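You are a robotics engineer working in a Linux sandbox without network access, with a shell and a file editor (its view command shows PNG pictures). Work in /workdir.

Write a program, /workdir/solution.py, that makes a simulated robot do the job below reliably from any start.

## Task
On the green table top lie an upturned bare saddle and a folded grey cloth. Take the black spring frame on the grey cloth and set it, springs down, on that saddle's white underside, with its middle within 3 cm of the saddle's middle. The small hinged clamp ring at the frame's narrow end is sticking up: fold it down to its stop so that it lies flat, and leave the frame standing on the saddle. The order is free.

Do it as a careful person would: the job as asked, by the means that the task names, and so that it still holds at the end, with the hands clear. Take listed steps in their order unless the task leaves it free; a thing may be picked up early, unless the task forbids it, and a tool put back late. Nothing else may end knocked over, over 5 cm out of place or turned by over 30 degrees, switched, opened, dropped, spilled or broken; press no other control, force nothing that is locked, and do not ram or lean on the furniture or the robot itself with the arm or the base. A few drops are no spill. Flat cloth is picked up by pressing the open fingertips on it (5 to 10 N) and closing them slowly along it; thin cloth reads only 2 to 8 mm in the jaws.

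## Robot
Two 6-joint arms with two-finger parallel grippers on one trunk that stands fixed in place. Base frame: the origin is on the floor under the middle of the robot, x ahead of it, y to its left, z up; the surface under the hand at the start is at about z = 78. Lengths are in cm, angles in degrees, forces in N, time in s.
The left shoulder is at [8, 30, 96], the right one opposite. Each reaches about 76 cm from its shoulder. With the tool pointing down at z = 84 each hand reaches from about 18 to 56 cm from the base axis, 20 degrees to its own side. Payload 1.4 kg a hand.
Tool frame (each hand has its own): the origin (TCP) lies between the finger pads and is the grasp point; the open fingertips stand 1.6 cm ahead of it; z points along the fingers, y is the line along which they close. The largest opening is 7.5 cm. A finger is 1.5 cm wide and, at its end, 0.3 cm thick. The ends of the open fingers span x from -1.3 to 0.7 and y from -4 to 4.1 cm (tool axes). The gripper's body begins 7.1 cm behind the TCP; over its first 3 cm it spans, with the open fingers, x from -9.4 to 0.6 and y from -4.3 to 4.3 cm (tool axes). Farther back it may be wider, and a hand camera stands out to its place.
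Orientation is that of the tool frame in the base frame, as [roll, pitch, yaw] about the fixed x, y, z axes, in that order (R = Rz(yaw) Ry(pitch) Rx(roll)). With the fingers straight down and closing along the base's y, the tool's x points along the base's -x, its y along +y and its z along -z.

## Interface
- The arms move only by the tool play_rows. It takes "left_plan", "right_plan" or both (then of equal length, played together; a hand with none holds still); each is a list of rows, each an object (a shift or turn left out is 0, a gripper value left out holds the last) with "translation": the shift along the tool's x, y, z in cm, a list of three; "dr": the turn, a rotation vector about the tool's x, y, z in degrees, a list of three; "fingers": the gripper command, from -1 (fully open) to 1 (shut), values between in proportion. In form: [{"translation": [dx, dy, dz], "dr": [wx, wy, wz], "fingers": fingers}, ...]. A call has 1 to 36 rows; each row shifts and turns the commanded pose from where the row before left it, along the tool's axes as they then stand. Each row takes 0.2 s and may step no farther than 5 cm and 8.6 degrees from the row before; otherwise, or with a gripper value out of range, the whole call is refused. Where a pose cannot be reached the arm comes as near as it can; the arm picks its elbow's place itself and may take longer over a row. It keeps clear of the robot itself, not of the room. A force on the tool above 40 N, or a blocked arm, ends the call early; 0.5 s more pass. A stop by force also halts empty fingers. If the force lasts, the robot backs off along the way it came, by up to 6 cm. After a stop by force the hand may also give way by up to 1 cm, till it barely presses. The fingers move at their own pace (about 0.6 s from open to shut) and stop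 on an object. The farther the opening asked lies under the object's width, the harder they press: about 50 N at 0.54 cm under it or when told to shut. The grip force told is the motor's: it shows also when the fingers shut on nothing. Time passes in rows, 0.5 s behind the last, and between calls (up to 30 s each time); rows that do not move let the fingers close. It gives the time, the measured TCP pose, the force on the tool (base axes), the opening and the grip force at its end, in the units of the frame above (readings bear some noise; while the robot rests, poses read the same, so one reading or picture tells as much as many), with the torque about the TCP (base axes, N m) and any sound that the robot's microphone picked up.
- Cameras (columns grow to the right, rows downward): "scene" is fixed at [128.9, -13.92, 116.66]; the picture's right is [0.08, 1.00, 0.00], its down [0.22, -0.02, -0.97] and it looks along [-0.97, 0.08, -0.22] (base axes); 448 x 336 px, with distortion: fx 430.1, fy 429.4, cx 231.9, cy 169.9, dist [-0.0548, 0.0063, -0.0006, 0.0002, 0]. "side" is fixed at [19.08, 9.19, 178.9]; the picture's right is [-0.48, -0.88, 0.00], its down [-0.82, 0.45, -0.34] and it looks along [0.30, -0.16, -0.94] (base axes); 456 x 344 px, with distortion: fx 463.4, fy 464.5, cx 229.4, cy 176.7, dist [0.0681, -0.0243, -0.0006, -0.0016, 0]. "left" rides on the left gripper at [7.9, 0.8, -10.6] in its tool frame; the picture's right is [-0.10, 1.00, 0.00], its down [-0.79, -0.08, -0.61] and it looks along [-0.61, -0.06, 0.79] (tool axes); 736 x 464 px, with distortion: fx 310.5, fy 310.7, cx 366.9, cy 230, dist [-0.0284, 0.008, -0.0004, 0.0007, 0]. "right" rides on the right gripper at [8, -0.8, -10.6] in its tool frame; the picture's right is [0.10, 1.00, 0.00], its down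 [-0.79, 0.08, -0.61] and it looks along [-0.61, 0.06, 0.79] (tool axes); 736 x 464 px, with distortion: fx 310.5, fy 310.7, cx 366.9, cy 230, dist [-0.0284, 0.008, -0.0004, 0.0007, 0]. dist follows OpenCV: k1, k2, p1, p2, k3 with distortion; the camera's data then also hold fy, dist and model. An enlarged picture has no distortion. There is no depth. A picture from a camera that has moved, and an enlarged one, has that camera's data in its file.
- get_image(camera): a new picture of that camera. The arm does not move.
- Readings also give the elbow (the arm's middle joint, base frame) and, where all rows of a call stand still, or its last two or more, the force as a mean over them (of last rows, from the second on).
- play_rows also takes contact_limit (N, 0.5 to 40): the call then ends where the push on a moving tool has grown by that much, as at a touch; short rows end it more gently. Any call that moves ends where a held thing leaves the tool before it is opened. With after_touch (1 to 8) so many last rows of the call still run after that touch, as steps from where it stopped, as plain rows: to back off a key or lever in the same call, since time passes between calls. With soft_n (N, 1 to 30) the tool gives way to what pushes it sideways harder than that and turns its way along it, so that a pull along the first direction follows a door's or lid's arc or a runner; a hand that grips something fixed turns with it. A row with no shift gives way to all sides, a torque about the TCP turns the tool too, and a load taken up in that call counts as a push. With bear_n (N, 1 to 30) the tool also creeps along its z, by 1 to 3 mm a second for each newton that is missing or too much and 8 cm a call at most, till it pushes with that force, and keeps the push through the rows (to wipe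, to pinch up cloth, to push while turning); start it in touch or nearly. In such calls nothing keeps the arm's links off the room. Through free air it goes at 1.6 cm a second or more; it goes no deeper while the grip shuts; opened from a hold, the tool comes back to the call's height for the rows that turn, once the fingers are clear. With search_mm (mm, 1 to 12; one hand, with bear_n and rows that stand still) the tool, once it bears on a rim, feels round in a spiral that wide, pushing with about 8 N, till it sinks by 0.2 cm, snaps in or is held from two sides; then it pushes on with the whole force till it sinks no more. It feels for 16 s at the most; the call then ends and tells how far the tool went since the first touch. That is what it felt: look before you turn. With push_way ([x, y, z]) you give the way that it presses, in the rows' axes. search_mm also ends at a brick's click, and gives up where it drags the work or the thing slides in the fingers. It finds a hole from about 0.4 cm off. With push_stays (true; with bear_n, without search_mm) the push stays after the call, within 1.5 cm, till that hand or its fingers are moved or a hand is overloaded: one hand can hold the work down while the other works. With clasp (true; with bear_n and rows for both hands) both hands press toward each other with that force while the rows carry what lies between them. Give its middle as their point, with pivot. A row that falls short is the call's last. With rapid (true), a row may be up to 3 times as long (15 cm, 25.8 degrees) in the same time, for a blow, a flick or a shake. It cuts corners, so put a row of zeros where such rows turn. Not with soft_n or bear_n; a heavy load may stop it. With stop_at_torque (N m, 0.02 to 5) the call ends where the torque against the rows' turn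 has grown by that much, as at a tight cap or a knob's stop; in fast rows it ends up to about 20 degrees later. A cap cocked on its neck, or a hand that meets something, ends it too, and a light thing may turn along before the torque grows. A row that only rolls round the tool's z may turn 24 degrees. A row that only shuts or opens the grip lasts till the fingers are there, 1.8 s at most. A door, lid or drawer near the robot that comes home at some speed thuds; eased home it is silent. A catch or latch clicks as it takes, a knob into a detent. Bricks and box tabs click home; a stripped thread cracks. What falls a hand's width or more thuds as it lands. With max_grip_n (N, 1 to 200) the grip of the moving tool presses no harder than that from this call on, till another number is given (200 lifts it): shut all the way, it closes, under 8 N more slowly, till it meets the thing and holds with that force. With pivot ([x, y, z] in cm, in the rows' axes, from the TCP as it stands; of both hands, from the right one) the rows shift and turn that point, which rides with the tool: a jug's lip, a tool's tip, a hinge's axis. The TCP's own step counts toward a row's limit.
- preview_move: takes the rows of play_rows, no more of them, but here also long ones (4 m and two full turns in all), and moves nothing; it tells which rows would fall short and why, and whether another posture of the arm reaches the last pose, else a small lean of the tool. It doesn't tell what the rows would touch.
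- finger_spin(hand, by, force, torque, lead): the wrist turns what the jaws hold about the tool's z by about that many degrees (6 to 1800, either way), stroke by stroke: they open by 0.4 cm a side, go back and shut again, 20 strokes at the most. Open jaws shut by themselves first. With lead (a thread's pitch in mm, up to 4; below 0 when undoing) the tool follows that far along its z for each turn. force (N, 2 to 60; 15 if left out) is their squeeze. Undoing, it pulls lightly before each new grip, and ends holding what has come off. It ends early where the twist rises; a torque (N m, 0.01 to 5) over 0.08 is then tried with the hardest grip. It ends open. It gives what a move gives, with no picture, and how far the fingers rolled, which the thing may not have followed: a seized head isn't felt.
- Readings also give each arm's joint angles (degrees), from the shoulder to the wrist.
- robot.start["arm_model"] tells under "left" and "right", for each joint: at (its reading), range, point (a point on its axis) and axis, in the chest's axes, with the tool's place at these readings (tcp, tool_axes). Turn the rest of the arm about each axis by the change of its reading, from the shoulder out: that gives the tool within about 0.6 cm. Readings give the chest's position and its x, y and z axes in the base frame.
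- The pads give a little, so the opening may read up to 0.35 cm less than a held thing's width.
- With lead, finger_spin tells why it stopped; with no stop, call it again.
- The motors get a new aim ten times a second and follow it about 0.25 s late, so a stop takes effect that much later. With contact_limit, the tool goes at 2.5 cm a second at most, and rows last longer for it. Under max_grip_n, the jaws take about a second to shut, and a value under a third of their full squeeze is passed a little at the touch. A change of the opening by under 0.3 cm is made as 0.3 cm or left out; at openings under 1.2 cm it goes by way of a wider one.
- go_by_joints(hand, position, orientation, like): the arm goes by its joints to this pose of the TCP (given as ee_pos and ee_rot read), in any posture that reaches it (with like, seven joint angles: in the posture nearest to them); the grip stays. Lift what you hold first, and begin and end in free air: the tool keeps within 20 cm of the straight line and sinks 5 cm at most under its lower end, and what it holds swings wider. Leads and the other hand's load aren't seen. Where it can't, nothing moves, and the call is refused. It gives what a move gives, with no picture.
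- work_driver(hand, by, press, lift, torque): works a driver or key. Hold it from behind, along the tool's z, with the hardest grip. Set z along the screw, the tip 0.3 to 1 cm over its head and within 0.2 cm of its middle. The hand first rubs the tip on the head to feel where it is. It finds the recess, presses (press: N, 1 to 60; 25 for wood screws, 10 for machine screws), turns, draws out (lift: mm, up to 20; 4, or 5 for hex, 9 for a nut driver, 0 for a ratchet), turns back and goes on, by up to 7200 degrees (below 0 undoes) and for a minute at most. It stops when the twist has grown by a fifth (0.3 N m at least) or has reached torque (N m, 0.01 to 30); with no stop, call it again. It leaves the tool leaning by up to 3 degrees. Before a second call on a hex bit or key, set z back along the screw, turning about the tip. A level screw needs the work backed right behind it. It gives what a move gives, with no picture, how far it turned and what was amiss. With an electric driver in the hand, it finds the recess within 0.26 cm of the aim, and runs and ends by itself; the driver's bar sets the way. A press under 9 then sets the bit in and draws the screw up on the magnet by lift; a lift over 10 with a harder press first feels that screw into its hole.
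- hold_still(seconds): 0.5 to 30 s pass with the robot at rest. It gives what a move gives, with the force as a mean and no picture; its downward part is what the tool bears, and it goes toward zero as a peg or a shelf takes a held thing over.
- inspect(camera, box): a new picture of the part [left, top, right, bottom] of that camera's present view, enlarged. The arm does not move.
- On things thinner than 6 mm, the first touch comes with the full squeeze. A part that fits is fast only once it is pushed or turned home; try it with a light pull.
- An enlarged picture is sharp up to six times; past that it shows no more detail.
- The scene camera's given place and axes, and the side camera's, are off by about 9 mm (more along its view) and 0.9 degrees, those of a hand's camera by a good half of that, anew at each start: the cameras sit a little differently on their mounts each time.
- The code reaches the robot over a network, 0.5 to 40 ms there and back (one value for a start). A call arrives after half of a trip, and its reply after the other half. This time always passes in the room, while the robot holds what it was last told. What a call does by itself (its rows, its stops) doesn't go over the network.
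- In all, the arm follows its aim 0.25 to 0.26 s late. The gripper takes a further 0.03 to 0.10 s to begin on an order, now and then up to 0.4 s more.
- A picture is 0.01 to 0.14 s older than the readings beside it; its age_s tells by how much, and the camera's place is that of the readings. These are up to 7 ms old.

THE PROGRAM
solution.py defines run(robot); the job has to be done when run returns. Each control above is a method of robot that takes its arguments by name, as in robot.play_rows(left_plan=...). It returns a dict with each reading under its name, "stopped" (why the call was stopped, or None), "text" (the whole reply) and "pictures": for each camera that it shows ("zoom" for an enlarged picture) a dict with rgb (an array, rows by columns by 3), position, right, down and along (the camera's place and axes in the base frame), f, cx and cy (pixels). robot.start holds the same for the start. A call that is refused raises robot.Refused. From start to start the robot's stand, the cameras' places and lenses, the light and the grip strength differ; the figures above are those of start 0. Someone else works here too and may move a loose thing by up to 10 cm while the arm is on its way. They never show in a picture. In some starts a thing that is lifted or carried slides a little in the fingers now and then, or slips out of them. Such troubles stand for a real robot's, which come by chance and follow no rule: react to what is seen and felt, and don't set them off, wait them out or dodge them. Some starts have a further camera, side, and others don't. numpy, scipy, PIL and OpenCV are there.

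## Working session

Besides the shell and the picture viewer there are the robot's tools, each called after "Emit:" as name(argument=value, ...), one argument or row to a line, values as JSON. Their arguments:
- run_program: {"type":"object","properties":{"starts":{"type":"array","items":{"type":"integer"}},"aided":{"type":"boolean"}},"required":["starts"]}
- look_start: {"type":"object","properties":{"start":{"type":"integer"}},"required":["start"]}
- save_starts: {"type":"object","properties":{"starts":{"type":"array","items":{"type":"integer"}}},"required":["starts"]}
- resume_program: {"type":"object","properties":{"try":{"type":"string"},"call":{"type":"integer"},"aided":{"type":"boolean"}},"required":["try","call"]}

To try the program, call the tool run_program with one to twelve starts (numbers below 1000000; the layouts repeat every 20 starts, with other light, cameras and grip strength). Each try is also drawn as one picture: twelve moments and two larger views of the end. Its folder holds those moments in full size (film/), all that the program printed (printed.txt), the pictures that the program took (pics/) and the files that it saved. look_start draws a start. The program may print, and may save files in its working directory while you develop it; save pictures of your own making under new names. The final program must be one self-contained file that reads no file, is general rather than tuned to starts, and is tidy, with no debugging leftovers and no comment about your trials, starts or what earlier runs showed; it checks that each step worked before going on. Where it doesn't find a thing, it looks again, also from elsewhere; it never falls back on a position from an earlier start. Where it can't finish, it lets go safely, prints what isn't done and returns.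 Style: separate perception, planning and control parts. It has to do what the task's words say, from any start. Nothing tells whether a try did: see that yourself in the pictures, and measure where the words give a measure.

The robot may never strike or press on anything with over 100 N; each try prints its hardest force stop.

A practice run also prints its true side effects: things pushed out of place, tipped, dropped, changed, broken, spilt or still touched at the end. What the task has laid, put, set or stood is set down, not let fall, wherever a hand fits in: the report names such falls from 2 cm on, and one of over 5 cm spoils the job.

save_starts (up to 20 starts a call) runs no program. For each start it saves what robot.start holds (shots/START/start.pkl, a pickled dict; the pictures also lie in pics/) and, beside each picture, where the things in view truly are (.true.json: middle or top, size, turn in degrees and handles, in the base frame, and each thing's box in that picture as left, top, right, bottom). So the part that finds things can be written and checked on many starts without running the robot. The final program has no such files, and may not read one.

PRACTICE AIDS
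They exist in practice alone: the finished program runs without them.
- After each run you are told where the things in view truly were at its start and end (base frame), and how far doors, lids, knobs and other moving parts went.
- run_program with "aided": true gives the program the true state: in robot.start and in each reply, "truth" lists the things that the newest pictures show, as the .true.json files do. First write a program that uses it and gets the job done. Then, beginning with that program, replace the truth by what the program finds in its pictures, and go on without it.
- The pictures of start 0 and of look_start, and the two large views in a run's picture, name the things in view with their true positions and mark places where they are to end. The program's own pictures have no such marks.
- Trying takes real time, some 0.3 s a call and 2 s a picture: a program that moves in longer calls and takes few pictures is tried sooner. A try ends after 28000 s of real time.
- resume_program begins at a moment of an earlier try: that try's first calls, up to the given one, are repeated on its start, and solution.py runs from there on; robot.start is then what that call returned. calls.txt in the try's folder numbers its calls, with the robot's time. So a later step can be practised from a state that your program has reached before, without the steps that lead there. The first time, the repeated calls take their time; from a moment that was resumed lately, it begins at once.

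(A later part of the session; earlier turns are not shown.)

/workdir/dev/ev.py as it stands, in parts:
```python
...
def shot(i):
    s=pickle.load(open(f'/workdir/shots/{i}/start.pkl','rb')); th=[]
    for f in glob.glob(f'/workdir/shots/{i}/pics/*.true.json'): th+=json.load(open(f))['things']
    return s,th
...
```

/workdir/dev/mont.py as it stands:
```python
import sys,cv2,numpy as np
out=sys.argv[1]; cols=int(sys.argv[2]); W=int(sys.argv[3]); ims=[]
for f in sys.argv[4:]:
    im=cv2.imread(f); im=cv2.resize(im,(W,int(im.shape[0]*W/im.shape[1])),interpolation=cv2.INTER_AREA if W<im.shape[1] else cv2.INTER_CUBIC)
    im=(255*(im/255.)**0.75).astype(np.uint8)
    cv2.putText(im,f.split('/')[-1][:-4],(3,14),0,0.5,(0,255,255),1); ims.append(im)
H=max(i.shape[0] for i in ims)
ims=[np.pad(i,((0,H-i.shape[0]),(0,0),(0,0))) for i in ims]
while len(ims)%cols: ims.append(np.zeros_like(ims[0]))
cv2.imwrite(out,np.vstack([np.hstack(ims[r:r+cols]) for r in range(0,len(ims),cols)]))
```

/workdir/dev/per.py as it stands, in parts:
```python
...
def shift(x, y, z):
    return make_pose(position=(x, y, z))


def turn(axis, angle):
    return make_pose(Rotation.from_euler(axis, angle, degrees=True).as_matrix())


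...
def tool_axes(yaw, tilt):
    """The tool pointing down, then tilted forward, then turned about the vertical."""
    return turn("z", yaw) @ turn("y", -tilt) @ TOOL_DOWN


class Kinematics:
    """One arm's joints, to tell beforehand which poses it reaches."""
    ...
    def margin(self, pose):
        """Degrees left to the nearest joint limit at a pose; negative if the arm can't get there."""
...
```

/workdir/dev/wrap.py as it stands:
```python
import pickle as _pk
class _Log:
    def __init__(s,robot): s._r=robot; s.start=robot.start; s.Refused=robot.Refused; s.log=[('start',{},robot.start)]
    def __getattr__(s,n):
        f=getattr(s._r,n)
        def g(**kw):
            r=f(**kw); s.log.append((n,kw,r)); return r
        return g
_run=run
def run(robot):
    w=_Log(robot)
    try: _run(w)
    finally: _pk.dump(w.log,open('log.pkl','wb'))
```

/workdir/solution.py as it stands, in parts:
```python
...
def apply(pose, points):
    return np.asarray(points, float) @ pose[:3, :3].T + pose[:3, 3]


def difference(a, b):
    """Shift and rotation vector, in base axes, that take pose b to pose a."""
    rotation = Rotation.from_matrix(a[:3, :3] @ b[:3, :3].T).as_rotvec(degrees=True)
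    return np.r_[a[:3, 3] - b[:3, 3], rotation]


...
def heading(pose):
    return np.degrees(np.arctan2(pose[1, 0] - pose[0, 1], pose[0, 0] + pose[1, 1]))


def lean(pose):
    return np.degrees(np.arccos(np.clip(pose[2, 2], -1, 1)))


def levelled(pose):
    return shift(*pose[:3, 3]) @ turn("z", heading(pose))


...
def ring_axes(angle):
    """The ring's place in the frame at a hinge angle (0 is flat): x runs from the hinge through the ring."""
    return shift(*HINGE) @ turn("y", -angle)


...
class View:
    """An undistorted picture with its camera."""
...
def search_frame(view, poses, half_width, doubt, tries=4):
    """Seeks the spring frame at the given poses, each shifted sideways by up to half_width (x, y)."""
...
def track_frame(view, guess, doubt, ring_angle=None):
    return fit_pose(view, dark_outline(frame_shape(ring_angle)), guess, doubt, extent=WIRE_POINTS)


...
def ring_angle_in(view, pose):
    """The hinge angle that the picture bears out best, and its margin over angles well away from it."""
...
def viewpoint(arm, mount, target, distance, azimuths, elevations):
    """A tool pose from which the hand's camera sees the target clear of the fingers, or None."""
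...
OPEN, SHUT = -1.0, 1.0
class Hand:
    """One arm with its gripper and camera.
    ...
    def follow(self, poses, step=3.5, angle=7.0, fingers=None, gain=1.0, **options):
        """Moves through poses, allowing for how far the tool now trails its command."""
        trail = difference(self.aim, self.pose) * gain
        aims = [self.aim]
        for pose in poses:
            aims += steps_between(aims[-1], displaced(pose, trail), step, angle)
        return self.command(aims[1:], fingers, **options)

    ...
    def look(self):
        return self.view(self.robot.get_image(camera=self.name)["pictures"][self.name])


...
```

View /workdir/v.png

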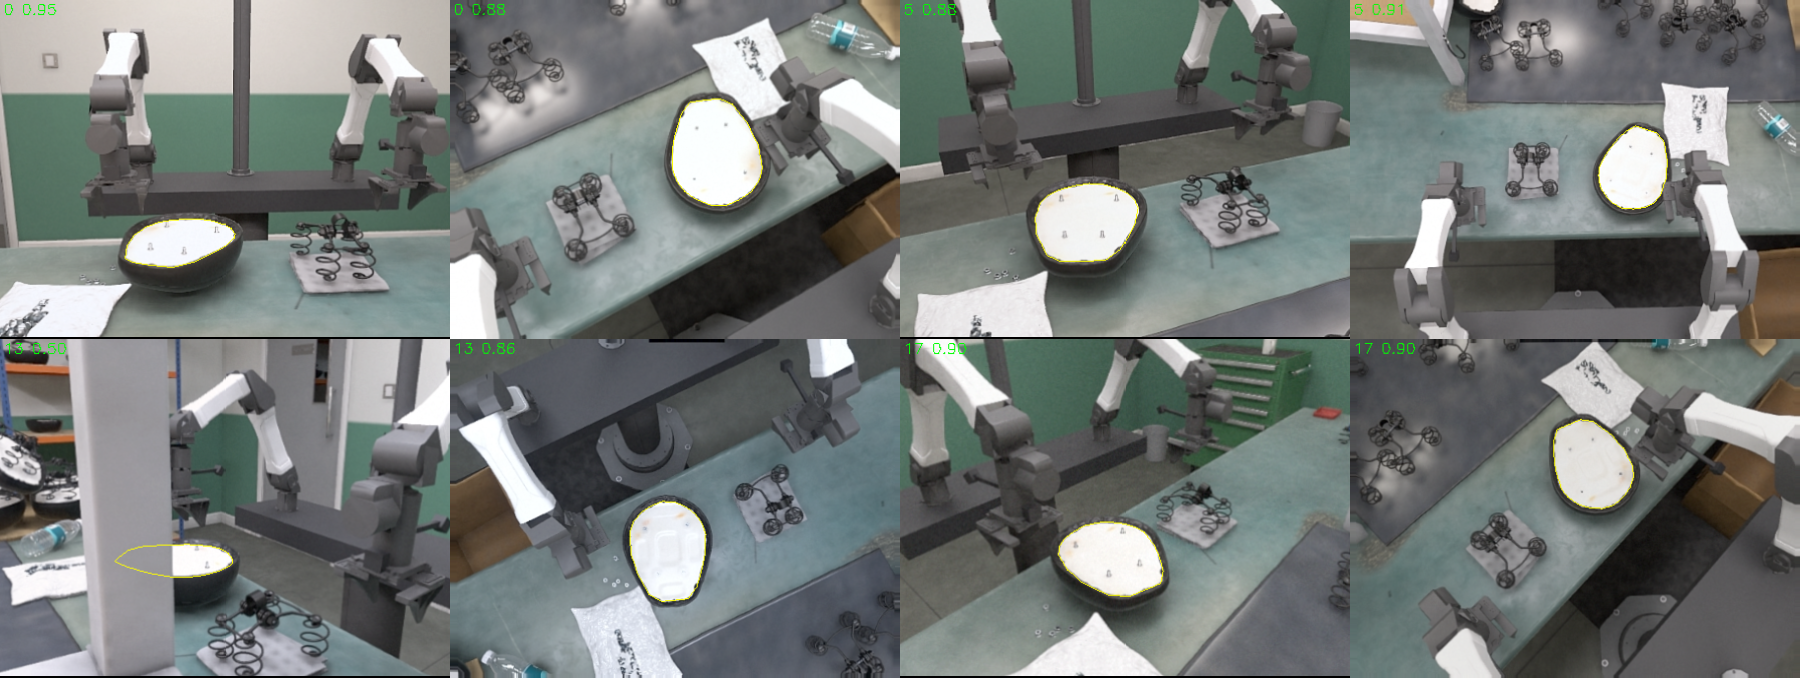

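```bash
cd /workdir; cat > dev/t6.py <<'E'
import sys; sys.path.insert(0,'/workdir/dev')
import per as P; from ev import *
s,th=shot(0); A={h:P.Kinematics(s,h) for h in P.HANDS}
print(A['left'].limits.T, A['left'].points[0])
def ok(h,F,tilt,lifts):
    m=[]
    for dz,dt in lifts:
        T=P.shift(0,0,dz)@F@P.shift(-2.2,0,7)@P.tool_axes(0,tilt+dt)
        m.append(A[h].margin(T))
    return min(m)
def mint(h,F,lifts):
    t=[t for t in range(20,86,5) if ok(h,F,t,lifts)>2]
    return f'{t[0]}-{t[-1]}' if t else '--'
for h in P.HANDS:
  print(h,'saddle')
  for x,y in [(50.9,-17.6),(55.9,-12.6),(55.9,-17.6),(56,-27),(65,-17),(62,-24),(45,-25),(42,-17),(56,-3)]:
    print((x,y),[ (a,mint(h,P.shift(x,y,85.8)@P.turn('z',a),[(0,0),(4,0),(8,6)])) for a in (-48,-21,6,33)])
  print(h,'frame')
  for x,y in [(51.9,13),(56.9,18),(56.9,13),(66,18),(57,28),(57,3),(42,13),(52,3)]:
    print((x,y),[ (a,mint(h,P.shift(x,y,80)@P.turn('z',a),[(0,0),(10,0),(14,6)])) for a in (-30,0,30)])
E
time python3 dev/t6.py
```

```text
[[-148.  -88.    2.  -88.    2. -118.]
 [ 173.  118.  175.   88.  178.  118.]] [ 6.   30.   91.91]
left saddle
(50.9, -17.6) [(-48, '50-85'), (-21, '50-85'), (6, '75-85'), (33, '--')]
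(55.9, -12.6) [(-48, '50-85'), (-21, '50-85'), (6, '65-85'), (33, '--')]
(55.9, -17.6) [(-48, '55-85'), (-21, '60-85'), (6, '80-85'), (33, '--')]
(56, -27) [(-48, '75-85'), (-21, '85-85'), (6, '--'), (33, '--')]
(65, -17) [(-48, '75-85'), (-21, '75-85'), (6, '--'), (33, '--')]
(62, -24) [(-48, '80-85'), (-21, '--'), (6, '--'), (33, '--')]
(45, -25) [(-48, '50-85'), (-21, '60-85'), (6, '--'), (33, '--')]
(42, -17) [(-48, '35-85'), (-21, '40-85'), (6, '60-85'), (33, '--')]
(56, -3) [(-48, '35-85'), (-21, '35-85'), (6, '45-85'), (33, '80-85')]
left frame
(51.9, 13) [(-30, '20-85'), (0, '20-85'), (30, '20-85')]
(56.9, 18) [(-30, '20-85'), (0, '20-85'), (30, '25-85')]
(56.9, 13) [(-30, '25-85'), (0, '25-85'), (30, '35-85')]
(66, 18) [(-30, '40-85'), (0, '40-85'), (30, '50-85')]
(57, 28) [(-30, '20-85'), (0, '20-85'), (30, '20-85')]
(57, 3) [(-30, '30-85'), (0, '35-85'), (30, '55-85')]
(42, 13) [(-30, '20-75'), (0, '20-80'), (30, '20-85')]
(52, 3) [(-30, '20-85'), (0, '25-85'), (30, '45-85')]
right saddle
(50.9, -17.6) [(-48, '25-80'), (-21, '20-85'), (6, '20-85'), (33, '20-85')]
(55.9, -12.6) [(-48, '55-80'), (-21, '25-85'), (6, '20-85'), (33, '20-85')]
(55.9, -17.6) [(-48, '40-85'), (-21, '20-85'), (6, '20-85'), (33, '20-85')]
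(56, -27) [(-48, '25-85'), (-21, '20-85'), (6, '20-85'), (33, '20-85')]
(65, -17) [(-48, '70-85'), (-21, '45-85'), (6, '35-85'), (33, '40-85')]
(62, -24) [(-48, '45-85'), (-21, '30-85'), (6, '30-85'), (33, '30-85')]
(45, -25) [(-48, '20-85'), (-21, '20-85'), (6, '20-85'), (33, '20-85')]
(42, -17) [(-48, '20-70'), (-21, '20-85'), (6, '20-85'), (33, '20-85')]
(56, -3) [(-48, '--'), (-21, '45-85'), (6, '30-85'), (33, '30-85')]
right frame
(51.9, 13) [(-30, '--'), (0, '55-85'), (30, '45-85')]
(56.9, 18) [(-30, '--'), (0, '75-85'), (30, '60-85')]
(56.9, 13) [(-30, '--'), (0, '65-85'), (30, '50-85')]
(66, 18) [(-30, '--'), (0, '--'), (30, '80-85')]
(57, 28) [(-30, '--'), (0, '--'), (30, '85-85')]
(57, 3) [(-30, '75-85'), (0, '45-85'), (30, '40-85')]
(42, 13) [(-30, '--'), (0, '40-85'), (30, '30-85')]
(52, 3) [(-30, '70-85'), (0, '35-85'), (30, '30-85')]
real	0m28.437s
user	0m28.332s
sys	0m0.125s
```

```bash
cd /workdir; cat dev/exp1.py; cut -c1-200 runs/006_start2/log.txt; cat runs/006_start2/printed.txt | head -20; cat runs/006_start2/calls.txt | cut -c1-200; echo; cut -c1-200 runs/006_start3/log.txt
```

```text
def pose_of(rd,h): return make_pose(Rotation.from_euler('xyz',rd[h+'_ee_rot'],degrees=True).as_matrix(),rd[h+'_ee_pos'])
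class H:
    def __init__(s,robot,h): s.r=robot;s.h=h;s.last=robot.start;s.aim=s.pose
    @property
    def pose(s): return pose_of(s.last,s.h)
    def go(s,T,step=3.5,ang=7,fingers=None,**kw):
        goal=displaced(s.aim,difference(T,s.pose)); rows=[]; prev=s.aim
        for p in steps_between(s.aim,goal,step,ang):
            d=inverse(prev)@p; prev=p
            rows.append(dict(translation=d[:3,3].tolist(),dr=Rotation.from_matrix(d[:3,:3]).as_rotvec(degrees=True).tolist(),**({} if fingers is None else {'fingers':fingers})))
        s.last=s.r.play_rows(**{s.h+'_plan':rows},**kw); s.aim=goal
        if s.last['stopped']: print('STOP',s.last['stopped']); s.aim=s.pose
        extra=[k for k in s.last if not k.startswith(('left_','right_','chest','left joints','right joints')) and k not in ('t','stopped','text','pictures','truth')]
        if extra: print('EXTRA',{k:s.last[k] for k in extra})
    def grip(s,f,**kw): s.last=s.r.play_rows(**{s.h+'_plan':[{'fingers':f}]},**kw)
def run(robot):
    L=H(robot,'left'); R=H(robot,'right'); st={}
    def look(tag,cam='side'):
        if cam not in robot.start['pictures']: cam='scene'
        r=robot.get_image(camera=cam); th=r['truth']['things'] if isinstance(r['truth'],dict) else r['truth']; out=''
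        for n in ('spring frame','bicycle saddle','folded cleaning cloth'):
            c=[t for t in th if t['name']==n and t['centre'][0]<78 and abs(t['centre'][1])<45]
            if c:
                v=(c[0]['centre'],c[0]['yaw'],c[0]['tilt'])
                if st.get(n)!=v: out+=f' {n[:6]} {v}'
                st[n]=v
        if out: log.append(f"{tag} t={L.last['t']} {L.pose[:3,3].round(1)} sag={difference(L.pose,L.aim)[2]:.1f} w={L.last['left_width']}{out}")
        c,y,_=st['spring frame']; F=shift(c[0],c[1],c[2]-4.25)@turn('z',y+90)
        c,y,_=st['bicycle saddle']; return F,shift(c[0],c[1],85.8)@turn('z',y+90)
    log=[]
    try:
        F,S=look('start')
        R.go(shift(36,-40,98)@tool_axes(30,10))
        L.go(shift(42,28,100)@tool_axes(0,20)); F,S=look('up')
        L.go(F@shift(-6,0,19)@tool_axes(0,28)); F,S=look('view')
        G=shift(-2.2,0,RAIL_Z)@tool_axes(0,64)
        L.go(F@shift(-6,0,6)@G); F,S=look('pre')
        L.go(F@shift(-3,0,2)@G); F,S=look('pre2')
        L.go(F@G,step=1); F,S=look('at');L.go(F@G,step=1)
        L.grip(1); look('grip')
        L.go(F@shift(0,0,5)@G,step=2); look('lift')
        L.go(F@shift(0,0,10)@G,step=2); look('lift2')
        for T in steps_between(F@shift(0,0,10)@G,S@shift(0,0,4)@G,11,20):
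            L.go(T,step=2.5); F,S=look('carry')
        L.go(S@shift(0,0,2)@G,step=1); look('hover')
        L.go(S@shift(0,0,0)@G,step=1); look('down')
        L.go(displaced(L.pose,np.r_[0,0,-2,0,0,0]),step=1); look('unload')
        L.grip(-1); look('open')
        L.go(S@shift(-5,0,5)@G,step=1.5); look('clear')
    finally:
        open('log.txt','w').write('\n'.join(log))
start t=0.0 [39.9 30.1 88.5] sag=0.0 w=7.5 spring ([56.9, 13.0, 84.3], -90.0, 0) bicycl ([55.9, -17.6, 82.4], -111.0, 0) folded ([57.0, 13.0, 79.0], -90.0, 0)
grip t=11.1 [55.2 12.9 87.8] sag=1.2 w=5.06 spring ([56.9, 13.3, 84.4], -88.0, 0)
lift t=12.3 [53.5 13.4 88.6] sag=-2.3 w=5.04 spring ([55.0, 14.0, 84.9], -88.0, 5)
lift2 t=14.6 [55.3 12.8 98.5] sag=0.0 w=0.0 spring ([51.4, 11.1, 83.4], -90.0, 10) folded ([57.1, 13.0, 79.0], -91.0, 0)
STOP stopped in row 5 (left hand): the held thing left the tool; the commanded pose is now the measured one
EXTRA {'stopped in row 5 (left hand)': 'the held thing left the tool; the commanded pose is now the measured one'}
1 0.1 s get_image
2 1.7 s play_rows
3 3.2 s play_rows
4 3.3 s get_image
5 4.8 s play_rows
6 4.8 s get_image
7 6.4 s play_rows
8 6.4 s get_image
9 7.3 s play_rows
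10 7.4 s get_image
11 8.9 s play_rows
12 8.9 s get_image
13 9.7 s play_rows
14 11.1 s play_rows
15 11.2 s get_image
16 12.3 s play_rows
17 12.3 s get_image
18 14.6 s play_rows
19 14.6 s get_image
20 16.0 s play_rows
21 16.0 s get_image
22 17.5 s play_rows
23 17.6 s get_image
24 18.9 s play_rows
25 18.9 s get_image
26 20.3 s play_rows
27 20.3 s get_image
28 21.2 s play_rows
29 21.3 s get_image
30 22.2 s play_rows
31 22.2 s get_image
32 23.4 s play_rows
33 23.4 s get_image
34 25.1 s play_rows
35 25.2 s get_image

start t=0.0 [39.8 29.8 88.6] sag=0.0 w=7.5 spring ([51.9, 13.0, 84.3], -90.0, 0) bicycl ([50.9, -17.6, 82.4], -111.0, 0) folded ([52.0, 13.0, 79.0], -90.0, 0)
grip t=11.0 [49.9 13.  87.2] sag=0.2 w=5.08 spring ([51.8, 13.2, 84.3], -87.0, 0)
lift t=12.2 [48.2 13.7 88.4] sag=-3.5 w=5.08 spring ([49.8, 14.0, 85.2], -88.0, 7)
lift2 t=13.7 [50.  12.8 96.3] sag=-4.2 w=5.08 spring ([51.8, 12.9, 93.2], -88.0, 2)
carry t=15.1 [49.7  3.6 97.9] sag=-3.3 w=5.08 spring ([51.5, 3.4, 94.8], -95.0, 0)
carry t=16.6 [49.2 -7.  96.6] sag=-3.5 w=5.08 spring ([51.1, -7.1, 93.5], -102.0, 1)
carry t=18.0 [ 49.1 -16.6  96.8] sag=-3.5 w=5.08 spring ([51.0, -17.0, 93.5], -108.0, 1)
hover t=19.1 [ 48.8 -16.7  95.1] sag=-3.2 w=5.08 spring ([50.7, -17.0, 91.7], -108.0, 1)
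down t=20.3 [ 49.2 -17.1  94.6] sag=-1.4 w=5.08 spring ([51.1, -17.5, 91.3], -108.0, 1)
unload t=21.3 [ 49.6 -17.2  93.9] sag=-0.1 w=5.09 spring ([51.7, -17.5, 90.8], -107.0, 3) bicycl ([51.2, -18.0, 82.4], -113.0, 1)
open t=22.2 [ 49.6 -17.4  94.1] sag=0.0 w=7.49 spring ([51.4, -17.6, 90.7], -107.0, 4) bicycl ([51.1, -17.9, 82.4], -113.0, 0)
clear t=23.8 [ 44.4 -15.7  97.1] sag=-0.6 w=7.49 spring ([51.3, -17.5, 90.6], -107.0, 5)
```

```bash
cd /workdir; python3 - <<'E'
import pickle,glob
seen=set()
for f in sorted(glob.glob('runs/*/log.pkl')):
    for n,kw,r in pickle.load(open(f,'rb')):
        ks=tuple(k for k in r if not k.startswith(('left_','right_','chest')))
        if ks not in seen:
            seen.add(ks); print(f,n,ks); print('   ',r['text'][:900].replace('\n',' | ') if n=='play_rows' else '')
E
grep -il "short" runs/*/printed.txt; grep -h -i "short" runs/*/printed.txt | head -5 | cut -c1-400
```

```text
Traceback (most recent call last):
  File "<stdin>", line 4, in <module>
ValueError: too many values to unpack (expected 3)
```

```bash
cd /workdir; python3 - <<'E'
import pickle,glob
seen=set()
for f in sorted(glob.glob('runs/*/log.pkl')):
    for e in pickle.load(open(f,'rb')):
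        r=[x for x in e if isinstance(x,dict) and 'text' in x]
        if not r: continue
        r=r[0]
        ks=tuple(k for k in r if not k.startswith(('left_','right_','chest')))
        if ks not in seen:
            seen.add(ks); print(f,e[0],ks); print('   ',r['text'][:1100].replace('\n',' | '))
E
grep -h -i "short" runs/*/printed.txt | head -5 | cut -c1-400; du -sh runs; df -h /workdir | tail -1
```

```text
runs/004_start0/log.pkl left ('stopped', 'text', 't', "left joints allow a turn about the tool's z of", 'truth', 'pictures')
    t: 4.9 | left_ee_pos: [47.83, 12.97, 102.67] | left_ee_rot: [180.0, 26.1, 179.8] | left_wrist_force: [6.3, -1.7, 3.6] | left_torque: [-0.06, 0.11, -0.03] | left_width: 7.5 | left_gripper_force: 0.2 | left_joint angles: [23.9, 29.2, 0.0, 57.9, 68.8, 100.1, 21.5] | left_elbow: [19.61, 24.02, 119.1] | right_ee_pos: [33.88, -41.96, 95.46] | right_ee_rot: [179.7, -0.9, 179.7] | right_wrist_force: [0.2, 0.6, -2.0] | right_torque: [-0.05, -0.07, -0.01] | right_width: 7.5 | right_gripper_force: 0.0 | right_joint angles: [-20.4, 16.9, 0.0, 91.0, 73.0, 90.0, -20.0] | right_elbow: [15.12, -33.4, 121.31] | left joints allow a turn about the tool's z of: [140.0, -90.0] | chest position: [-0.0, 0.0, 96.0] | chest axes: [[1.0, 0.0, 0.0], [0.0, 1.0, 0.0], [0.0, 0.0, 1.0]]
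runs/004_start0/log.pkl left ('stopped', 'text', 't', "left joints allow a turn about the tool's z of", 'stopped in row 8 (left hand)', 'truth', 'pictures')
    t: 23.6 | left_ee_pos: [49.01, -15.84, 94.18] | left_ee_rot: [172.2, 59.6, 151.9] | left_wrist_force: [-0.8, 2.1, -2.3] | left_torque: [0.0, 0.17, -0.03] | left_width: 5.1 | left_gripper_force: 50.0 | left_joint angles: [53.4, 47.6, 0.0, 63.6, 13.8, 119.1, 14.3] | left_elbow: [18.81, 12.79, 113.79] | right_ee_pos: [33.95, -41.97, 95.55] | right_ee_rot: [179.7, -0.8, 179.7] | right_wrist_force: [0.5, -0.3, 0.7] | right_torque: [0.0, -0.01, 0.01] | right_width: 7.5 | right_gripper_force: 0.1 | right_joint angles: [-20.3, 16.9, 0.0, 90.8, 73.1, 90.0, -20.0] | right_elbow: [15.12, -33.4, 121.31] | left joints allow a turn about the tool's z of: [130.0, -100.0] | chest position: [-0.0, 0.0, 96.0] | chest axes: [[1.0, 0.0, 0.0], [0.0, 1.0, 0.0], [0.0, 0.0, 1.0]] | stopped in row 8 (left hand): the force on the tool changed by as much as was asked; the commanded pose now lies on the row's line, as far along as the tool got
runs/007_start4/log.pkl start ('stopped', 'text', 't', 'truth', 'pictures', 'arm_model')
    t: 0.0 | left_ee_pos: [39.5, 29.92, 89.17] | left_ee_rot: [-179.7, -0.5, 179.6] | left_wrist_force: [-1.5, 0.1, 0.1] | left_torque: [0.02, 0.0, 0.02] | left_width: 7.51 | left_gripper_force: 0.0 | left_joint angles: [0.1, 26.4, 0.0, 92.2, 61.9, 89.8, -0.3] | left_elbow: [19.79, 30.01, 119.6] | right_ee_pos: [39.92, -30.07, 88.5] | right_ee_rot: [179.7, 0.5, -179.9] | right_wrist_force: [-0.8, -0.4, -0.6] | right_torque: [0.03, -0.01, -0.03] | right_width: 7.51 | right_gripper_force: 0.0 | right_joint angles: [-0.2, 26.7, 0.0, 93.1, 59.6, 89.7, -0.3] | right_elbow: [19.9, -30.1, 119.59] | chest position: [-0.01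, -0.0, 95.98] | chest axes: [[1.0, 0.0, 0.0], [0.0, 1.0, 0.0], [0.0, 0.0, 1.0]]
runs/007_start4/log.pkl get_image ('stopped', 'text', 'taken', 'truth', 'pictures')
    taken
195M	runs
/dev/vda        252G  1.7G   80G   2% /
```

```bash
cd /workdir; cat > dev/exp3.py <<'E'


np.set_printoptions(precision=2,suppress=True,linewidth=200)
def run(robot):
    out=open('log.txt','w'); pr=lambda *a: print(*a,file=out,flush=True)
    L=Hand(robot,'left')
    def tr():
        th=robot.log[-1][2]['truth']; th=th['things'] if isinstance(th,dict) else th
        return [(t['centre'],t.get('yaw'),t.get('tilt')) if t['name']=='spring frame' else t.get('now') for t in th if t['name'] in('spring frame','seat post clamp') and t['centre'][0]<78]
    v=View(robot.start['pictures']['scene'])
    F=search_frame(v,[shift(54,8,79.5)@turn('z',a) for a in range(0,360,10)],(18,28),(3,3,.7,2,2,10)).pose
    T=viewpoint(L.arm,L.mount.pose,apply(F,(0,0,4)),27,[heading(F)],[50,45,40])
    L.follow([shift(0,0,9)@L.pose,T],fingers=SHUT)
    v=L.look(); f=search_frame(v,[shift(0,0,z)@levelled(F)@turn('z',a) for a in (-8,0,8) for z in (-2,0,2)],(7,7),(2,2,2,6,6,6)); F=f.pose; pr('view',f'{f.score:.2f} {f.seen:.2f}',F[:3,3],f'{lean(F):.1f}',ring_angle_in(v,F)[:2],tr())
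    tilt=46
    def tip(a,r,off): return F@shift(*apply(ring_axes(a),(r,0,off)))@tool_axes(0,tilt)@shift(-.15,0,-1.5)
    def under(a,over,h): return F@shift(0,0,h)@shift(*apply(ring_axes(a),(3.66,0,1)))@tool_axes(0,tilt)@shift(-.68,0,-1.5+over)
    def chk(tag):
        v=L.look(); f=track_frame(v,F,(1,1,1,3,3,3)); ra=ring_angle_in(v,f.pose)
        pr(tag,f'{f.score:.2f}',difference(f.pose,F)[:3],'ring',ra[0],round(ra[1],1),'trail',difference(L.aim,L.pose)[:3],tr()); return f.pose,ra[0]
    r=2.7
    L.follow([tip(80,r+2,4),tip(80,r,2.8)]); F,a=chk('pre')
    L.follow([tip(a,r,2.8)]+[tip(b,r,.5) for b in np.linspace(a,18,6)],step=.6); chk('ploughed')
    L.follow([tip(25,r,2.2),under(25,.8,1.5)],step=1); F,a=chk('lifted')
    L.follow([under(a,.8,1),under(a,.8,0),under(0,1.3,0)],step=.5); chk('touch')
    pr('  short of', difference(L.pose,under(0,1.3,0))[:3])
    L.follow([under(0,1.3,-1.2)],step=.5); chk('press')
    pr('  short of', difference(L.pose,under(0,1.3,0))[:3])
    L.follow([under(0,.8,3)],step=1.5); F,a=chk('up')
    for az,el in ((0,50),(0,35),(-35,40),(35,40)):
        T=viewpoint(L.arm,L.mount.pose,apply(F,(0,0,4)),27,[heading(F)+az],[el])
        if T is not None:
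            L.follow([T]); v=L.look(); f=search_frame(v,[F],(3,3),(2,2,2,6,6,6)); pr('view',az,el,f'{f.score:.2f} {f.seen:.2f}',ring_angle_in(v,f.pose)[:2],tr())
    L.follow([shift(60,20,112)@tool_axes(0,0)])
    pr({k:v for k,v in L.readings.items() if not k.startswith(('left_','right_','chest','text','truth','pic'))},difference(L.aim,L.pose))
E
cat src/[a-f]_*.py dev/exp3.py dev/wrap.py > solution.py
```

```text
(no output)
```

Emit:
run_program(
  starts=[0,5,10,13],
  aided=true,
)

```text
start 0: the program ran to its end; ended at 31 s after 23 calls; force stops 0; side effects: none; picture: runs/008_start0/film.png
truly, at the start (base frame, cm): spring frame middle [51.9, 13.0, 84.3], turned -90.0 degrees; bicycle saddle middle [50.9, -17.6, 82.4], turned -111.0 degrees; seat post clamp middle [53.6, 13.0, 89.3], turned to 80.0 degrees (shut 0.0, open 100.0); flange nut middle [46.0, -31.6, 78.3], turned -50.0 degrees; flange nut middle [50.1, -36.6, 78.3], turned -21.0 degrees; flange nut middle [52.0, -33.7, 78.3], turned -67.0 degrees; flange nut middle [52.2, -35.0, 78.3], turned -44.0 degrees; flange nut middle [53.9, -32.0, 78.3], turned -90.0 degrees; folded cleaning cloth middle [52.0, 13.0, 79.0], turned -90.0 degrees; torn bag of nuts middle [67.2, -38.7, 79.4]; water bottle middle [62.9, -65.0, 81.0], turned -53.0 degrees; bottle cap middle [54.3, -71.6, 81.0], turned -53.0 degrees
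truly, at the end (base frame, cm): spring frame middle [51.1, 13.2, 84.3], turned -89.0 degrees; bicycle saddle middle [50.9, -17.6, 82.4], turned -111.0 degrees; seat post clamp middle [54.4, 13.3, 87.5], turned to 1.2 degrees (shut 0.0, open 100.0); flange nut middle [46.0, -31.6, 78.3], turned -50.0 degrees; flange nut middle [50.1, -36.6, 78.3], turned -21.0 degrees; flange nut middle [52.0, -33.7, 78.3], turned -67.0 degrees; flange nut middle [52.2, -35.0, 78.3], turned -44.0 degrees; flange nut middle [53.9, -32.0, 78.3], turned -90.0 degrees; folded cleaning cloth middle [52.0, 13.0, 79.0], turned -90.0 degrees; torn bag of nuts middle [67.2, -38.7, 79.4]; water bottle middle [62.9, -65.0, 81.0], turned -53.0 degrees; bottle cap middle [54.3, -71.6, 81.0], turned -53.0 degrees
truly, parts that move: seat post clamp turns from 0 (shut) to 100 (open) degrees: 80 at the start, 1.2 to 80 on the way, 1.2 at the end; seat post clamp turns from 0 (shut) to 100 (open) degrees: 32.8 at the start, 32.8 to 32.8 on the way, 32.8 at the end; seat post clamp turns from 0 (shut) to 100 (open) degrees: -0 at the start, -0 to -0 on the way, -0 at the end; seat post clamp turns from 0 (shut) to 100 (open) degrees: 34.3 at the start, -0 to 34.3 on the way, -0 at the end; seat post clamp turns from 0 (shut) to 100 (open) degrees: -0 at the start, -0 to -0 on the way, -0 at the end; seat post clamp turns from 0 (shut) to 100 (open) degrees: 0.1 at the start, 0.1 to 0.1 on the way, 0.1 at the end

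start 5: the program ran to its end; ended at 32 s after 23 calls; force stops 0; side effects: none; picture: runs/008_start5/film.png
truly, at the start (base frame, cm): spring frame middle [56.9, 13.0, 84.3], turned -90.0 degrees; bicycle saddle middle [55.9, -17.6, 82.4], turned -111.0 degrees; seat post clamp middle [58.6, 13.0, 89.3], turned to 80.0 degrees (shut 0.0, open 100.0); flange nut middle [51.0, -31.6, 78.3], turned -50.0 degrees; flange nut middle [55.1, -36.6, 78.3], turned -21.0 degrees; flange nut middle [57.0, -33.7, 78.3], turned -67.0 degrees; flange nut middle [57.2, -35.0, 78.3], turned -44.0 degrees; flange nut middle [58.9, -32.0, 78.3], turned -90.0 degrees; folded cleaning cloth middle [57.0, 13.0, 79.0], turned -90.0 degrees; torn bag of nuts middle [72.2, -38.7, 79.4]
truly, at the end (base frame, cm): spring frame middle [59.5, 13.0, 83.4], turned -84.0 degrees; bicycle saddle middle [55.9, -17.6, 82.4], turned -111.0 degrees; seat post clamp middle [63.3, 13.3, 85.9], turned to -0.0 degrees (shut 0.0, open 100.0); flange nut middle [51.0, -31.6, 78.3], turned -50.0 degrees; flange nut middle [55.1, -36.6, 78.3], turned -21.0 degrees; flange nut middle [57.0, -33.7, 78.3], turned -67.0 degrees; flange nut middle [57.2, -35.0, 78.3], turned -44.0 degrees; flange nut middle [58.9, -32.0, 78.3], turned -90.0 degrees; folded cleaning cloth middle [54.9, 13.2, 79.1], turned -91.0 degrees; torn bag of nuts middle [72.2, -38.7, 79.4]
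truly, parts that move: seat post clamp turns from 0 (shut) to 100 (open) degrees: 80 at the start, -0 to 80 on the way, -0 at the end; seat post clamp turns from 0 (shut) to 100 (open) degrees: 31.8 at the start, 31.8 to 31.8 on the way, 31.8 at the end; seat post clamp turns from 0 (shut) to 100 (open) degrees: -0 at the start, -0 to -0 on the way, -0 at the end; seat post clamp turns from 0 (shut) to 100 (open) degrees: 28.8 at the start, 28.8 to 28.8 on the way, 28.8 at the end; seat post clamp turns from 0 (shut) to 100 (open) degrees: -0 at the start, -0 to -0 on the way, -0 at the end; seat post clamp turns from 0 (shut) to 100 (open) degrees: -0 at the start, -0 to -0 on the way, -0 at the end; seat post clamp turns from 0 (shut) to 100 (open) degrees: -0 at the start, -0 to -0 on the way, -0 at the end; seat post clamp turns from 0 (shut) to 100 (open) degrees: -0 at the start, -0 to -0 on the way, -0 at the end

start 10: the program ran to its end; ended at 32 s after 23 calls; force stops 0; side effects: none; picture: runs/008_start10/film.png
truly, at the start (base frame, cm): spring frame middle [56.9, 18.0, 84.3], turned -90.0 degrees; bicycle saddle middle [55.9, -12.6, 82.4], turned -111.0 degrees; seat post clamp middle [58.6, 18.0, 89.3], turned to 80.0 degrees (shut 0.0, open 100.0); flange nut middle [51.0, -26.6, 78.3], turned -50.0 degrees; flange nut middle [55.1, -31.6, 78.3], turned -21.0 degrees; flange nut middle [57.0, -28.7, 78.3], turned -67.0 degrees; flange nut middle [57.2, -30.0, 78.3], turned -44.0 degrees; flange nut middle [58.9, -27.0, 78.3], turned -90.0 degrees; folded cleaning cloth middle [57.0, 18.0, 79.0], turned -90.0 degrees; torn bag of nuts middle [72.2, -33.7, 79.4]; water bottle middle [67.9, -60.0, 81.0], turned -53.0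 degrees; bottle cap middle [59.3, -66.6, 81.0], turned -53.0 degrees
truly, at the end (base frame, cm): spring frame middle [57.9, 17.9, 84.3], turned -91.0 degrees; bicycle saddle middle [55.9, -12.6, 82.4], turned -111.0 degrees; seat post clamp middle [61.1, 17.8, 87.4], turned to -0.0 degrees (shut 0.0, open 100.0); flange nut middle [51.0, -26.6, 78.3], turned -50.0 degrees; flange nut middle [55.1, -31.6, 78.3], turned -21.0 degrees; flange nut middle [57.0, -28.7, 78.3], turned -67.0 degrees; flange nut middle [57.2, -30.0, 78.3], turned -44.0 degrees; flange nut middle [58.9, -27.0, 78.3], turned -90.0 degrees; folded cleaning cloth middle [57.0, 18.0, 79.0], turned -90.0 degrees; torn bag of nuts middle [72.2, -33.7, 79.4]; water bottle middle [67.9, -60.0, 81.0], turned -53.0 degrees; bottle cap middle [59.3, -66.6, 81.0], turned -53.0 degrees
truly, parts that move: seat post clamp turns from 0 (shut) to 100 (open) degrees: 80 at the start, -0 to 80 on the way, -0 at the end; seat post clamp turns from 0 (shut) to 100 (open) degrees: 53.8 at the start, 0.7 to 53.8 on the way, 0.7 at the end; seat post clamp turns from 0 (shut) to 100 (open) degrees: -0 at the start, -0 to -0 on the way, -0 at the end; seat post clamp turns from 0 (shut) to 100 (open) degrees: -0 at the start, -0 to -0 on the way, -0 at the end; seat post clamp turns from 0 (shut) to 100 (open) degrees: -0 at the start, -0 to -0 on the way, -0 at the end

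start 13: the program ran to its end; ended at 31 s after 23 calls; force stops 0; side effects: none; picture: runs/008_start13/film.png
truly, at the start (base frame, cm): spring frame middle [56.9, 18.0, 84.3], turned -90.0 degrees; bicycle saddle middle [55.9, -12.6, 82.4], turned -111.0 degrees; seat post clamp middle [58.6, 18.0, 89.3], turned to 80.0 degrees (shut 0.0, open 100.0); flange nut middle [51.0, -26.6, 78.3], turned -50.0 degrees; flange nut middle [55.1, -31.6, 78.3], turned -21.0 degrees; flange nut middle [57.0, -28.7, 78.3], turned -67.0 degrees; flange nut middle [57.2, -30.0, 78.3], turned -44.0 degrees; flange nut middle [58.9, -27.0, 78.3], turned -90.0 degrees; folded cleaning cloth middle [57.0, 18.0, 79.0], turned -90.0 degrees; torn bag of nuts middle [72.2, -33.7, 79.4]; water bottle middle [67.9, -60.0, 81.0], turned -53.0 degrees; bottle cap middle [59.3, -66.6, 81.0], turned -53.0 degrees
truly, at the end (base frame, cm): spring frame middle [56.3, 18.3, 84.3], turned -89.0 degrees; bicycle saddle middle [55.9, -12.6, 82.4], turned -111.0 degrees; seat post clamp middle [59.4, 18.4, 88.2], turned to 23.6 degrees (shut 0.0, open 100.0); flange nut middle [51.0, -26.6, 78.3], turned -50.0 degrees; flange nut middle [55.1, -31.6, 78.3], turned -21.0 degrees; flange nut middle [57.0, -28.7, 78.3], turned -67.0 degrees; flange nut middle [57.2, -30.0, 78.3], turned -44.0 degrees; flange nut middle [58.9, -27.0, 78.3], turned -90.0 degrees; folded cleaning cloth middle [57.0, 18.0, 79.0], turned -90.0 degrees; torn bag of nuts middle [72.2, -33.7, 79.4]; water bottle middle [67.9, -60.0, 81.0], turned -53.0 degrees; bottle cap middle [59.3, -66.6, 81.0], turned -53.0 degrees
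truly, parts that move: seat post clamp turns from 0 (shut) to 100 (open) degrees: 80 at the start, 23.6 to 80 on the way, 23.6 at the end; seat post clamp turns from 0 (shut) to 100 (open) degrees: 36.2 at the start, 36.2 to 36.2 on the way, 36.2 at the end; seat post clamp turns from 0 (shut) to 100 (open) degrees: -0 at the start, -0 to -0 on the way, -0 at the end; seat post clamp turns from 0 (shut) to 100 (open) degrees: 35.8 at the start, 10.6 to 35.8 on the way, 10.6 at the end; seat post clamp turns from 0 (shut) to 100 (open) degrees: -0 at the start, -0 to -0 on the way, -0 at the end; seat post clamp turns from 0 (shut) to 100 (open) degrees: 11.1 at the start, 11.1 to 11.1 on the way, 11.1 at the end
```

```bash
cd /workdir; for s in 0 5 10 13; do echo == $s; cut -c1-330 runs/008_start$s/log.txt; done
```

```text
== 0
view 0.74 0.99 [51.98 12.38 80.17] 0.5 (np.float64(39.0), np.float64(0.0688566197736773)) [([51.9, 13.0, 84.3], -90.0, 0), 80.0]
pre 0.58 [0.08 0.43 0.11] ring 81.0 2.7 trail [-0.17  0.27 -0.87] [([51.9, 13.0, 84.3], -90.0, 0), 80.0]
ploughed 0.53 [0.08 0.2  0.03] ring 42.0 0.1 trail [0.49 0.03 0.07] [([51.9, 13.0, 84.3], -90.0, 0), 32.8]
lifted 0.46 [ 0.71  0.25 -0.33] ring 39.0 1.5 trail [ 0.1   0.04 -0.3 ] [([52.4, 13.0, 84.3], -90.0, 0), 34.3]
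touch 0.63 [-0.26  0.03  0.32] ring 0.0 1.2 trail [ 0.1   0.14 -0.76] [([52.4, 13.0, 84.3], -90.0, 0), 1.3]
  short of [ 0.   -0.1   0.45]
press 0.58 [-0.12 -0.08  0.16] ring 0.0 0.2 trail [-0.5  0.4 -1.7] [([52.4, 13.0, 84.3], -90.0, 0), -0.0]
  short of [ 0.66 -0.27 -0.26]
up 0.63 [-1.22  0.18  0.35] ring 0.0 1.0 trail [ 0.1  -0.    1.07] [([51.3, 13.2, 84.3], -89.0, 0), 0.1]
view 0 50 0.68 0.88 (np.float64(-6.0), np.float64(1.1877178153231154)) [([51.1, 13.2, 84.3], -89.0, 0), 1.2]
view 0 35 0.68 0.90 (np.float64(0.0), np.float64(2.239243579087403)) [([51.1, 13.2, 84.3], -89.0, 0), 1.2]
view -35 40 0.64 0.90 (np.float64(-3.0), np.float64(1.488725960393162)) [([51.1, 13.2, 84.3], -89.0, 0), 1.2]
view 35 40 0.70 0.88 (np.float64(0.0), np.float64(1.9546649904137685)) [([51.1, 13.2, 84.3], -89.0, 0), 1.2]
{'stopped': None, 't': 31.2, 'left hand out of reach, approached as far as the arm can': 'row 2 (row 2: joint 4 at its end (1 is at the shoulder); short by 0.4 cm and 1.0 degrees)', "left joints allow a turn about the tool's z of": [0.0, -70.0]} [0. 0. 0. 0. 0. 0.]
== 5
view 0.74 0.78 [56.36 14.31 79.31] 4.1 (np.float64(78.0), np.float64(0.9143411053587838)) [([56.9, 13.0, 84.3], -90.0, 0), 80.0]
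pre 0.60 [ 0.52  0.12 -0.44] ring 81.0 2.8 trail [ 0.08  0.02 -0.53] [([56.9, 13.0, 84.3], -90.0, 0), 80.0]
ploughed 0.56 [0.3  0.03 0.23] ring 33.0 0.2 trail [ 0.45 -0.04 -0.39] [([56.9, 13.0, 84.3], -90.0, 0), 31.8]
lifted 0.19 [-0.18  0.09 -0.09] ring 51.0 0.5 trail [ 0.18  0.06 -0.47] [([57.9, 12.7, 84.3], -91.0, 0), 28.8]
touch 0.21 [ 0.1  -0.12  0.22] ring -9.0 0.1 trail [ 0.12  0.27 -2.  ] [([58.8, 12.7, 84.3], -92.0, 0), -0.0]
  short of [ 0.06 -0.21  1.52]
press 0.22 [-0.67 -0.16  0.23] ring -6.0 0.5 trail [-1.62  0.56 -2.73] [([61.5, 12.6, 83.4], -88.0, 10), -0.0]
  short of [ 1.63 -0.16 -0.46]
up 0.18 [-0.32  0.02 -0.07] ring 3.0 0.1 trail [-0.94 -0.1   0.3 ] [([59.6, 13.0, 83.4], -84.0, 10), -0.0]
view 0 50 0.72 1.00 (np.float64(0.0), np.float64(1.048326129597414)) [([59.5, 13.0, 83.4], -84.0, 10), -0.0]
view 0 35 0.64 0.99 (np.float64(0.0), np.float64(3.00936181622636)) [([59.5, 13.0, 83.4], -84.0, 10), -0.0]
view -35 40 0.68 0.97 (np.float64(0.0), np.float64(2.50502532871265)) [([59.5, 13.0, 83.4], -84.0, 10), -0.0]
view 35 40 0.74 0.98 (np.float64(0.0), np.float64(2.3425042524834154)) [([59.5, 13.0, 83.4], -84.0, 10), -0.0]
{'stopped': None, 't': 32.2, 'left hand out of reach, approached as far as the arm can': 'row 2 (row 2: joint 4 at its end (1 is at the shoulder); short by 1.3 cm and 3.0 degrees)', "left joints allow a turn about the tool's z of": [0.0, -70.0]} [0. 0. 0. 0. 0. 0.]
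== 10
view 0.72 0.99 [55.98 18.22 80.85] 1.1 (np.float64(30.0), np.float64(0.09638249335805504)) [([56.9, 18.0, 84.3], -90.0, 0), 80.0]
pre 0.17 [-0.35  0.07  0.13] ring 99.0 0.1 trail [-0.11  0.05 -1.03] [([56.9, 18.0, 84.3], -90.0, 0), 80.0]
ploughed 0.22 [ 0.27  0.02 -0.11] ring -3.0 0.5 trail [-0.05  0.17 -0.92] [([56.9, 18.0, 84.3], -90.0, 0), 53.8]
lifted 0.65 [ 0.11 -0.65 -0.59] ring 54.0 2.5 trail [ 0.09  0.02 -0.28] [([56.9, 18.0, 84.3], -90.0, 0), 53.8]
touch 0.66 [0.23 0.04 0.03] ring 0.0 1.1 trail [ 0.41  0.01 -0.57] [([56.9, 18.0, 84.3], -90.0, 0), 0.7]
  short of [-0.32  0.02  0.29]
press 0.68 [ 1.09 -0.07 -0.06] ring 0.0 1.4 trail [-0.27  0.14 -1.99] [([57.9, 17.9, 84.3], -91.0, 0), -0.0]
  short of [ 0.64 -0.15  0.22]
up 0.32 [-0.04  0.04  0.21] ring 15.0 0.4 trail [ 0.34 -0.04  1.29] [([57.9, 17.9, 84.3], -91.0, 0), -0.0]
view 0 50 0.71 0.93 (np.float64(0.0), np.float64(1.4014459539279724)) [([57.9, 17.9, 84.3], -91.0, 0), -0.0]
view 0 35 0.72 0.94 (np.float64(-3.0), np.float64(2.393923779175691)) [([57.9, 17.9, 84.3], -91.0, 0), -0.0]
view -35 40 0.66 0.90 (np.float64(-3.0), np.float64(2.010124984749174)) [([57.9, 17.9, 84.3], -91.0, 0), -0.0]
view 35 40 0.71 0.94 (np.float64(-3.0), np.float64(1.9477307315951475)) [([57.9, 17.9, 84.3], -91.0, 0), -0.0]
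{'stopped': None, 't': 32.2, 'left hand out of reach, approached as far as the arm can': 'row 2 (row 2: joint 4 at its end (1 is at the shoulder); short by 1.1 cm and 2.0 degrees)', "left joints allow a turn about the tool's z of": [0.0, -70.0]} [0. 0. 0. 0. 0. 0.]
== 13
view 0.72 0.94 [56.88 18.78 79.83] 3.0 (np.float64(81.0), np.float64(0.061748942118080574)) [([56.9, 18.0, 84.3], -90.0, 0), 80.0]
pre 0.58 [ 0.02 -0.09  0.06] ring 81.0 3.2 trail [-0.17  0.24 -1.05] [([56.9, 18.0, 84.3], -90.0, 0), 80.0]
ploughed 0.58 [ 0.1  -0.11  0.  ] ring 33.0 0.2 trail [ 0.48  0.23 -0.25] [([56.9, 18.0, 84.3], -90.0, 0), 36.2]
lifted 0.62 [1.18 0.11 0.02] ring 36.0 2.5 trail [ 0.24  0.1  -0.42] [([58.1, 18.0, 84.3], -90.0, 0), 35.8]
touch 0.63 [ 0.08 -0.14  0.05] ring 18.0 1.2 trail [-0.04  0.21 -0.96] [([58.1, 18.0, 84.3], -90.0, 0), 16.3]
  short of [ 0.27 -0.12  0.53]
press 0.66 [ 0.03 -0.18 -0.02] ring 12.0 1.4 trail [-0.82  0.38 -2.02] [([58.1, 18.0, 84.3], -90.0, 0), 10.6]
  short of [ 0.75 -0.1  -0.14]
up 0.61 [-1.17 -0.18  0.16] ring 12.0 1.0 trail [-0.14  0.04  0.92] [([56.8, 18.3, 84.3], -89.0, 0), 11.1]
view 0 50 0.71 0.85 (np.float64(9.0), np.float64(0.639150396671877)) [([56.3, 18.3, 84.3], -89.0, 0), 23.6]
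view 0 35 0.69 0.89 (np.float64(15.0), np.float64(2.1236212408385797)) [([56.3, 18.3, 84.3], -89.0, 0), 23.6]
view -35 40 0.65 0.87 (np.float64(18.0), np.float64(1.8908584258108458)) [([56.3, 18.3, 84.3], -89.0, 0), 23.6]
view 35 40 0.70 0.89 (np.float64(18.0), np.float64(1.0514197875404507)) [([56.3, 18.3, 84.3], -89.0, 0), 23.6]
{'stopped': None, 't': 31.2, 'left hand out of reach, approached as far as the arm can': 'row 2 (row 2: joint 4 at its end (1 is at the shoulder); short by 0.8 cm and 2.0 degrees)', "left joints allow a turn about the tool's z of": [0.0, -70.0]} [0. 0. 0. 0. 0. 0.]
```

```bash
cd /workdir; ls runs/008_start13/pics/*left.png; python3 dev/mont.py v.png 3 600 $(ls runs/008_start13/pics/*left.png | tail -11 | head -9)
```

```text
runs/008_start13/pics/000_left.png
runs/008_start13/pics/002_left.png
runs/008_start13/pics/005_left.png
runs/008_start13/pics/007_left.png
runs/008_start13/pics/010_left.png
runs/008_start13/pics/012_left.png
runs/008_start13/pics/015_left.png
runs/008_start13/pics/017_left.png
runs/008_start13/pics/019_left.png
runs/008_start13/pics/022_left.png
runs/008_start13/pics/024_left.png
runs/008_start13/pics/027_left.png
```

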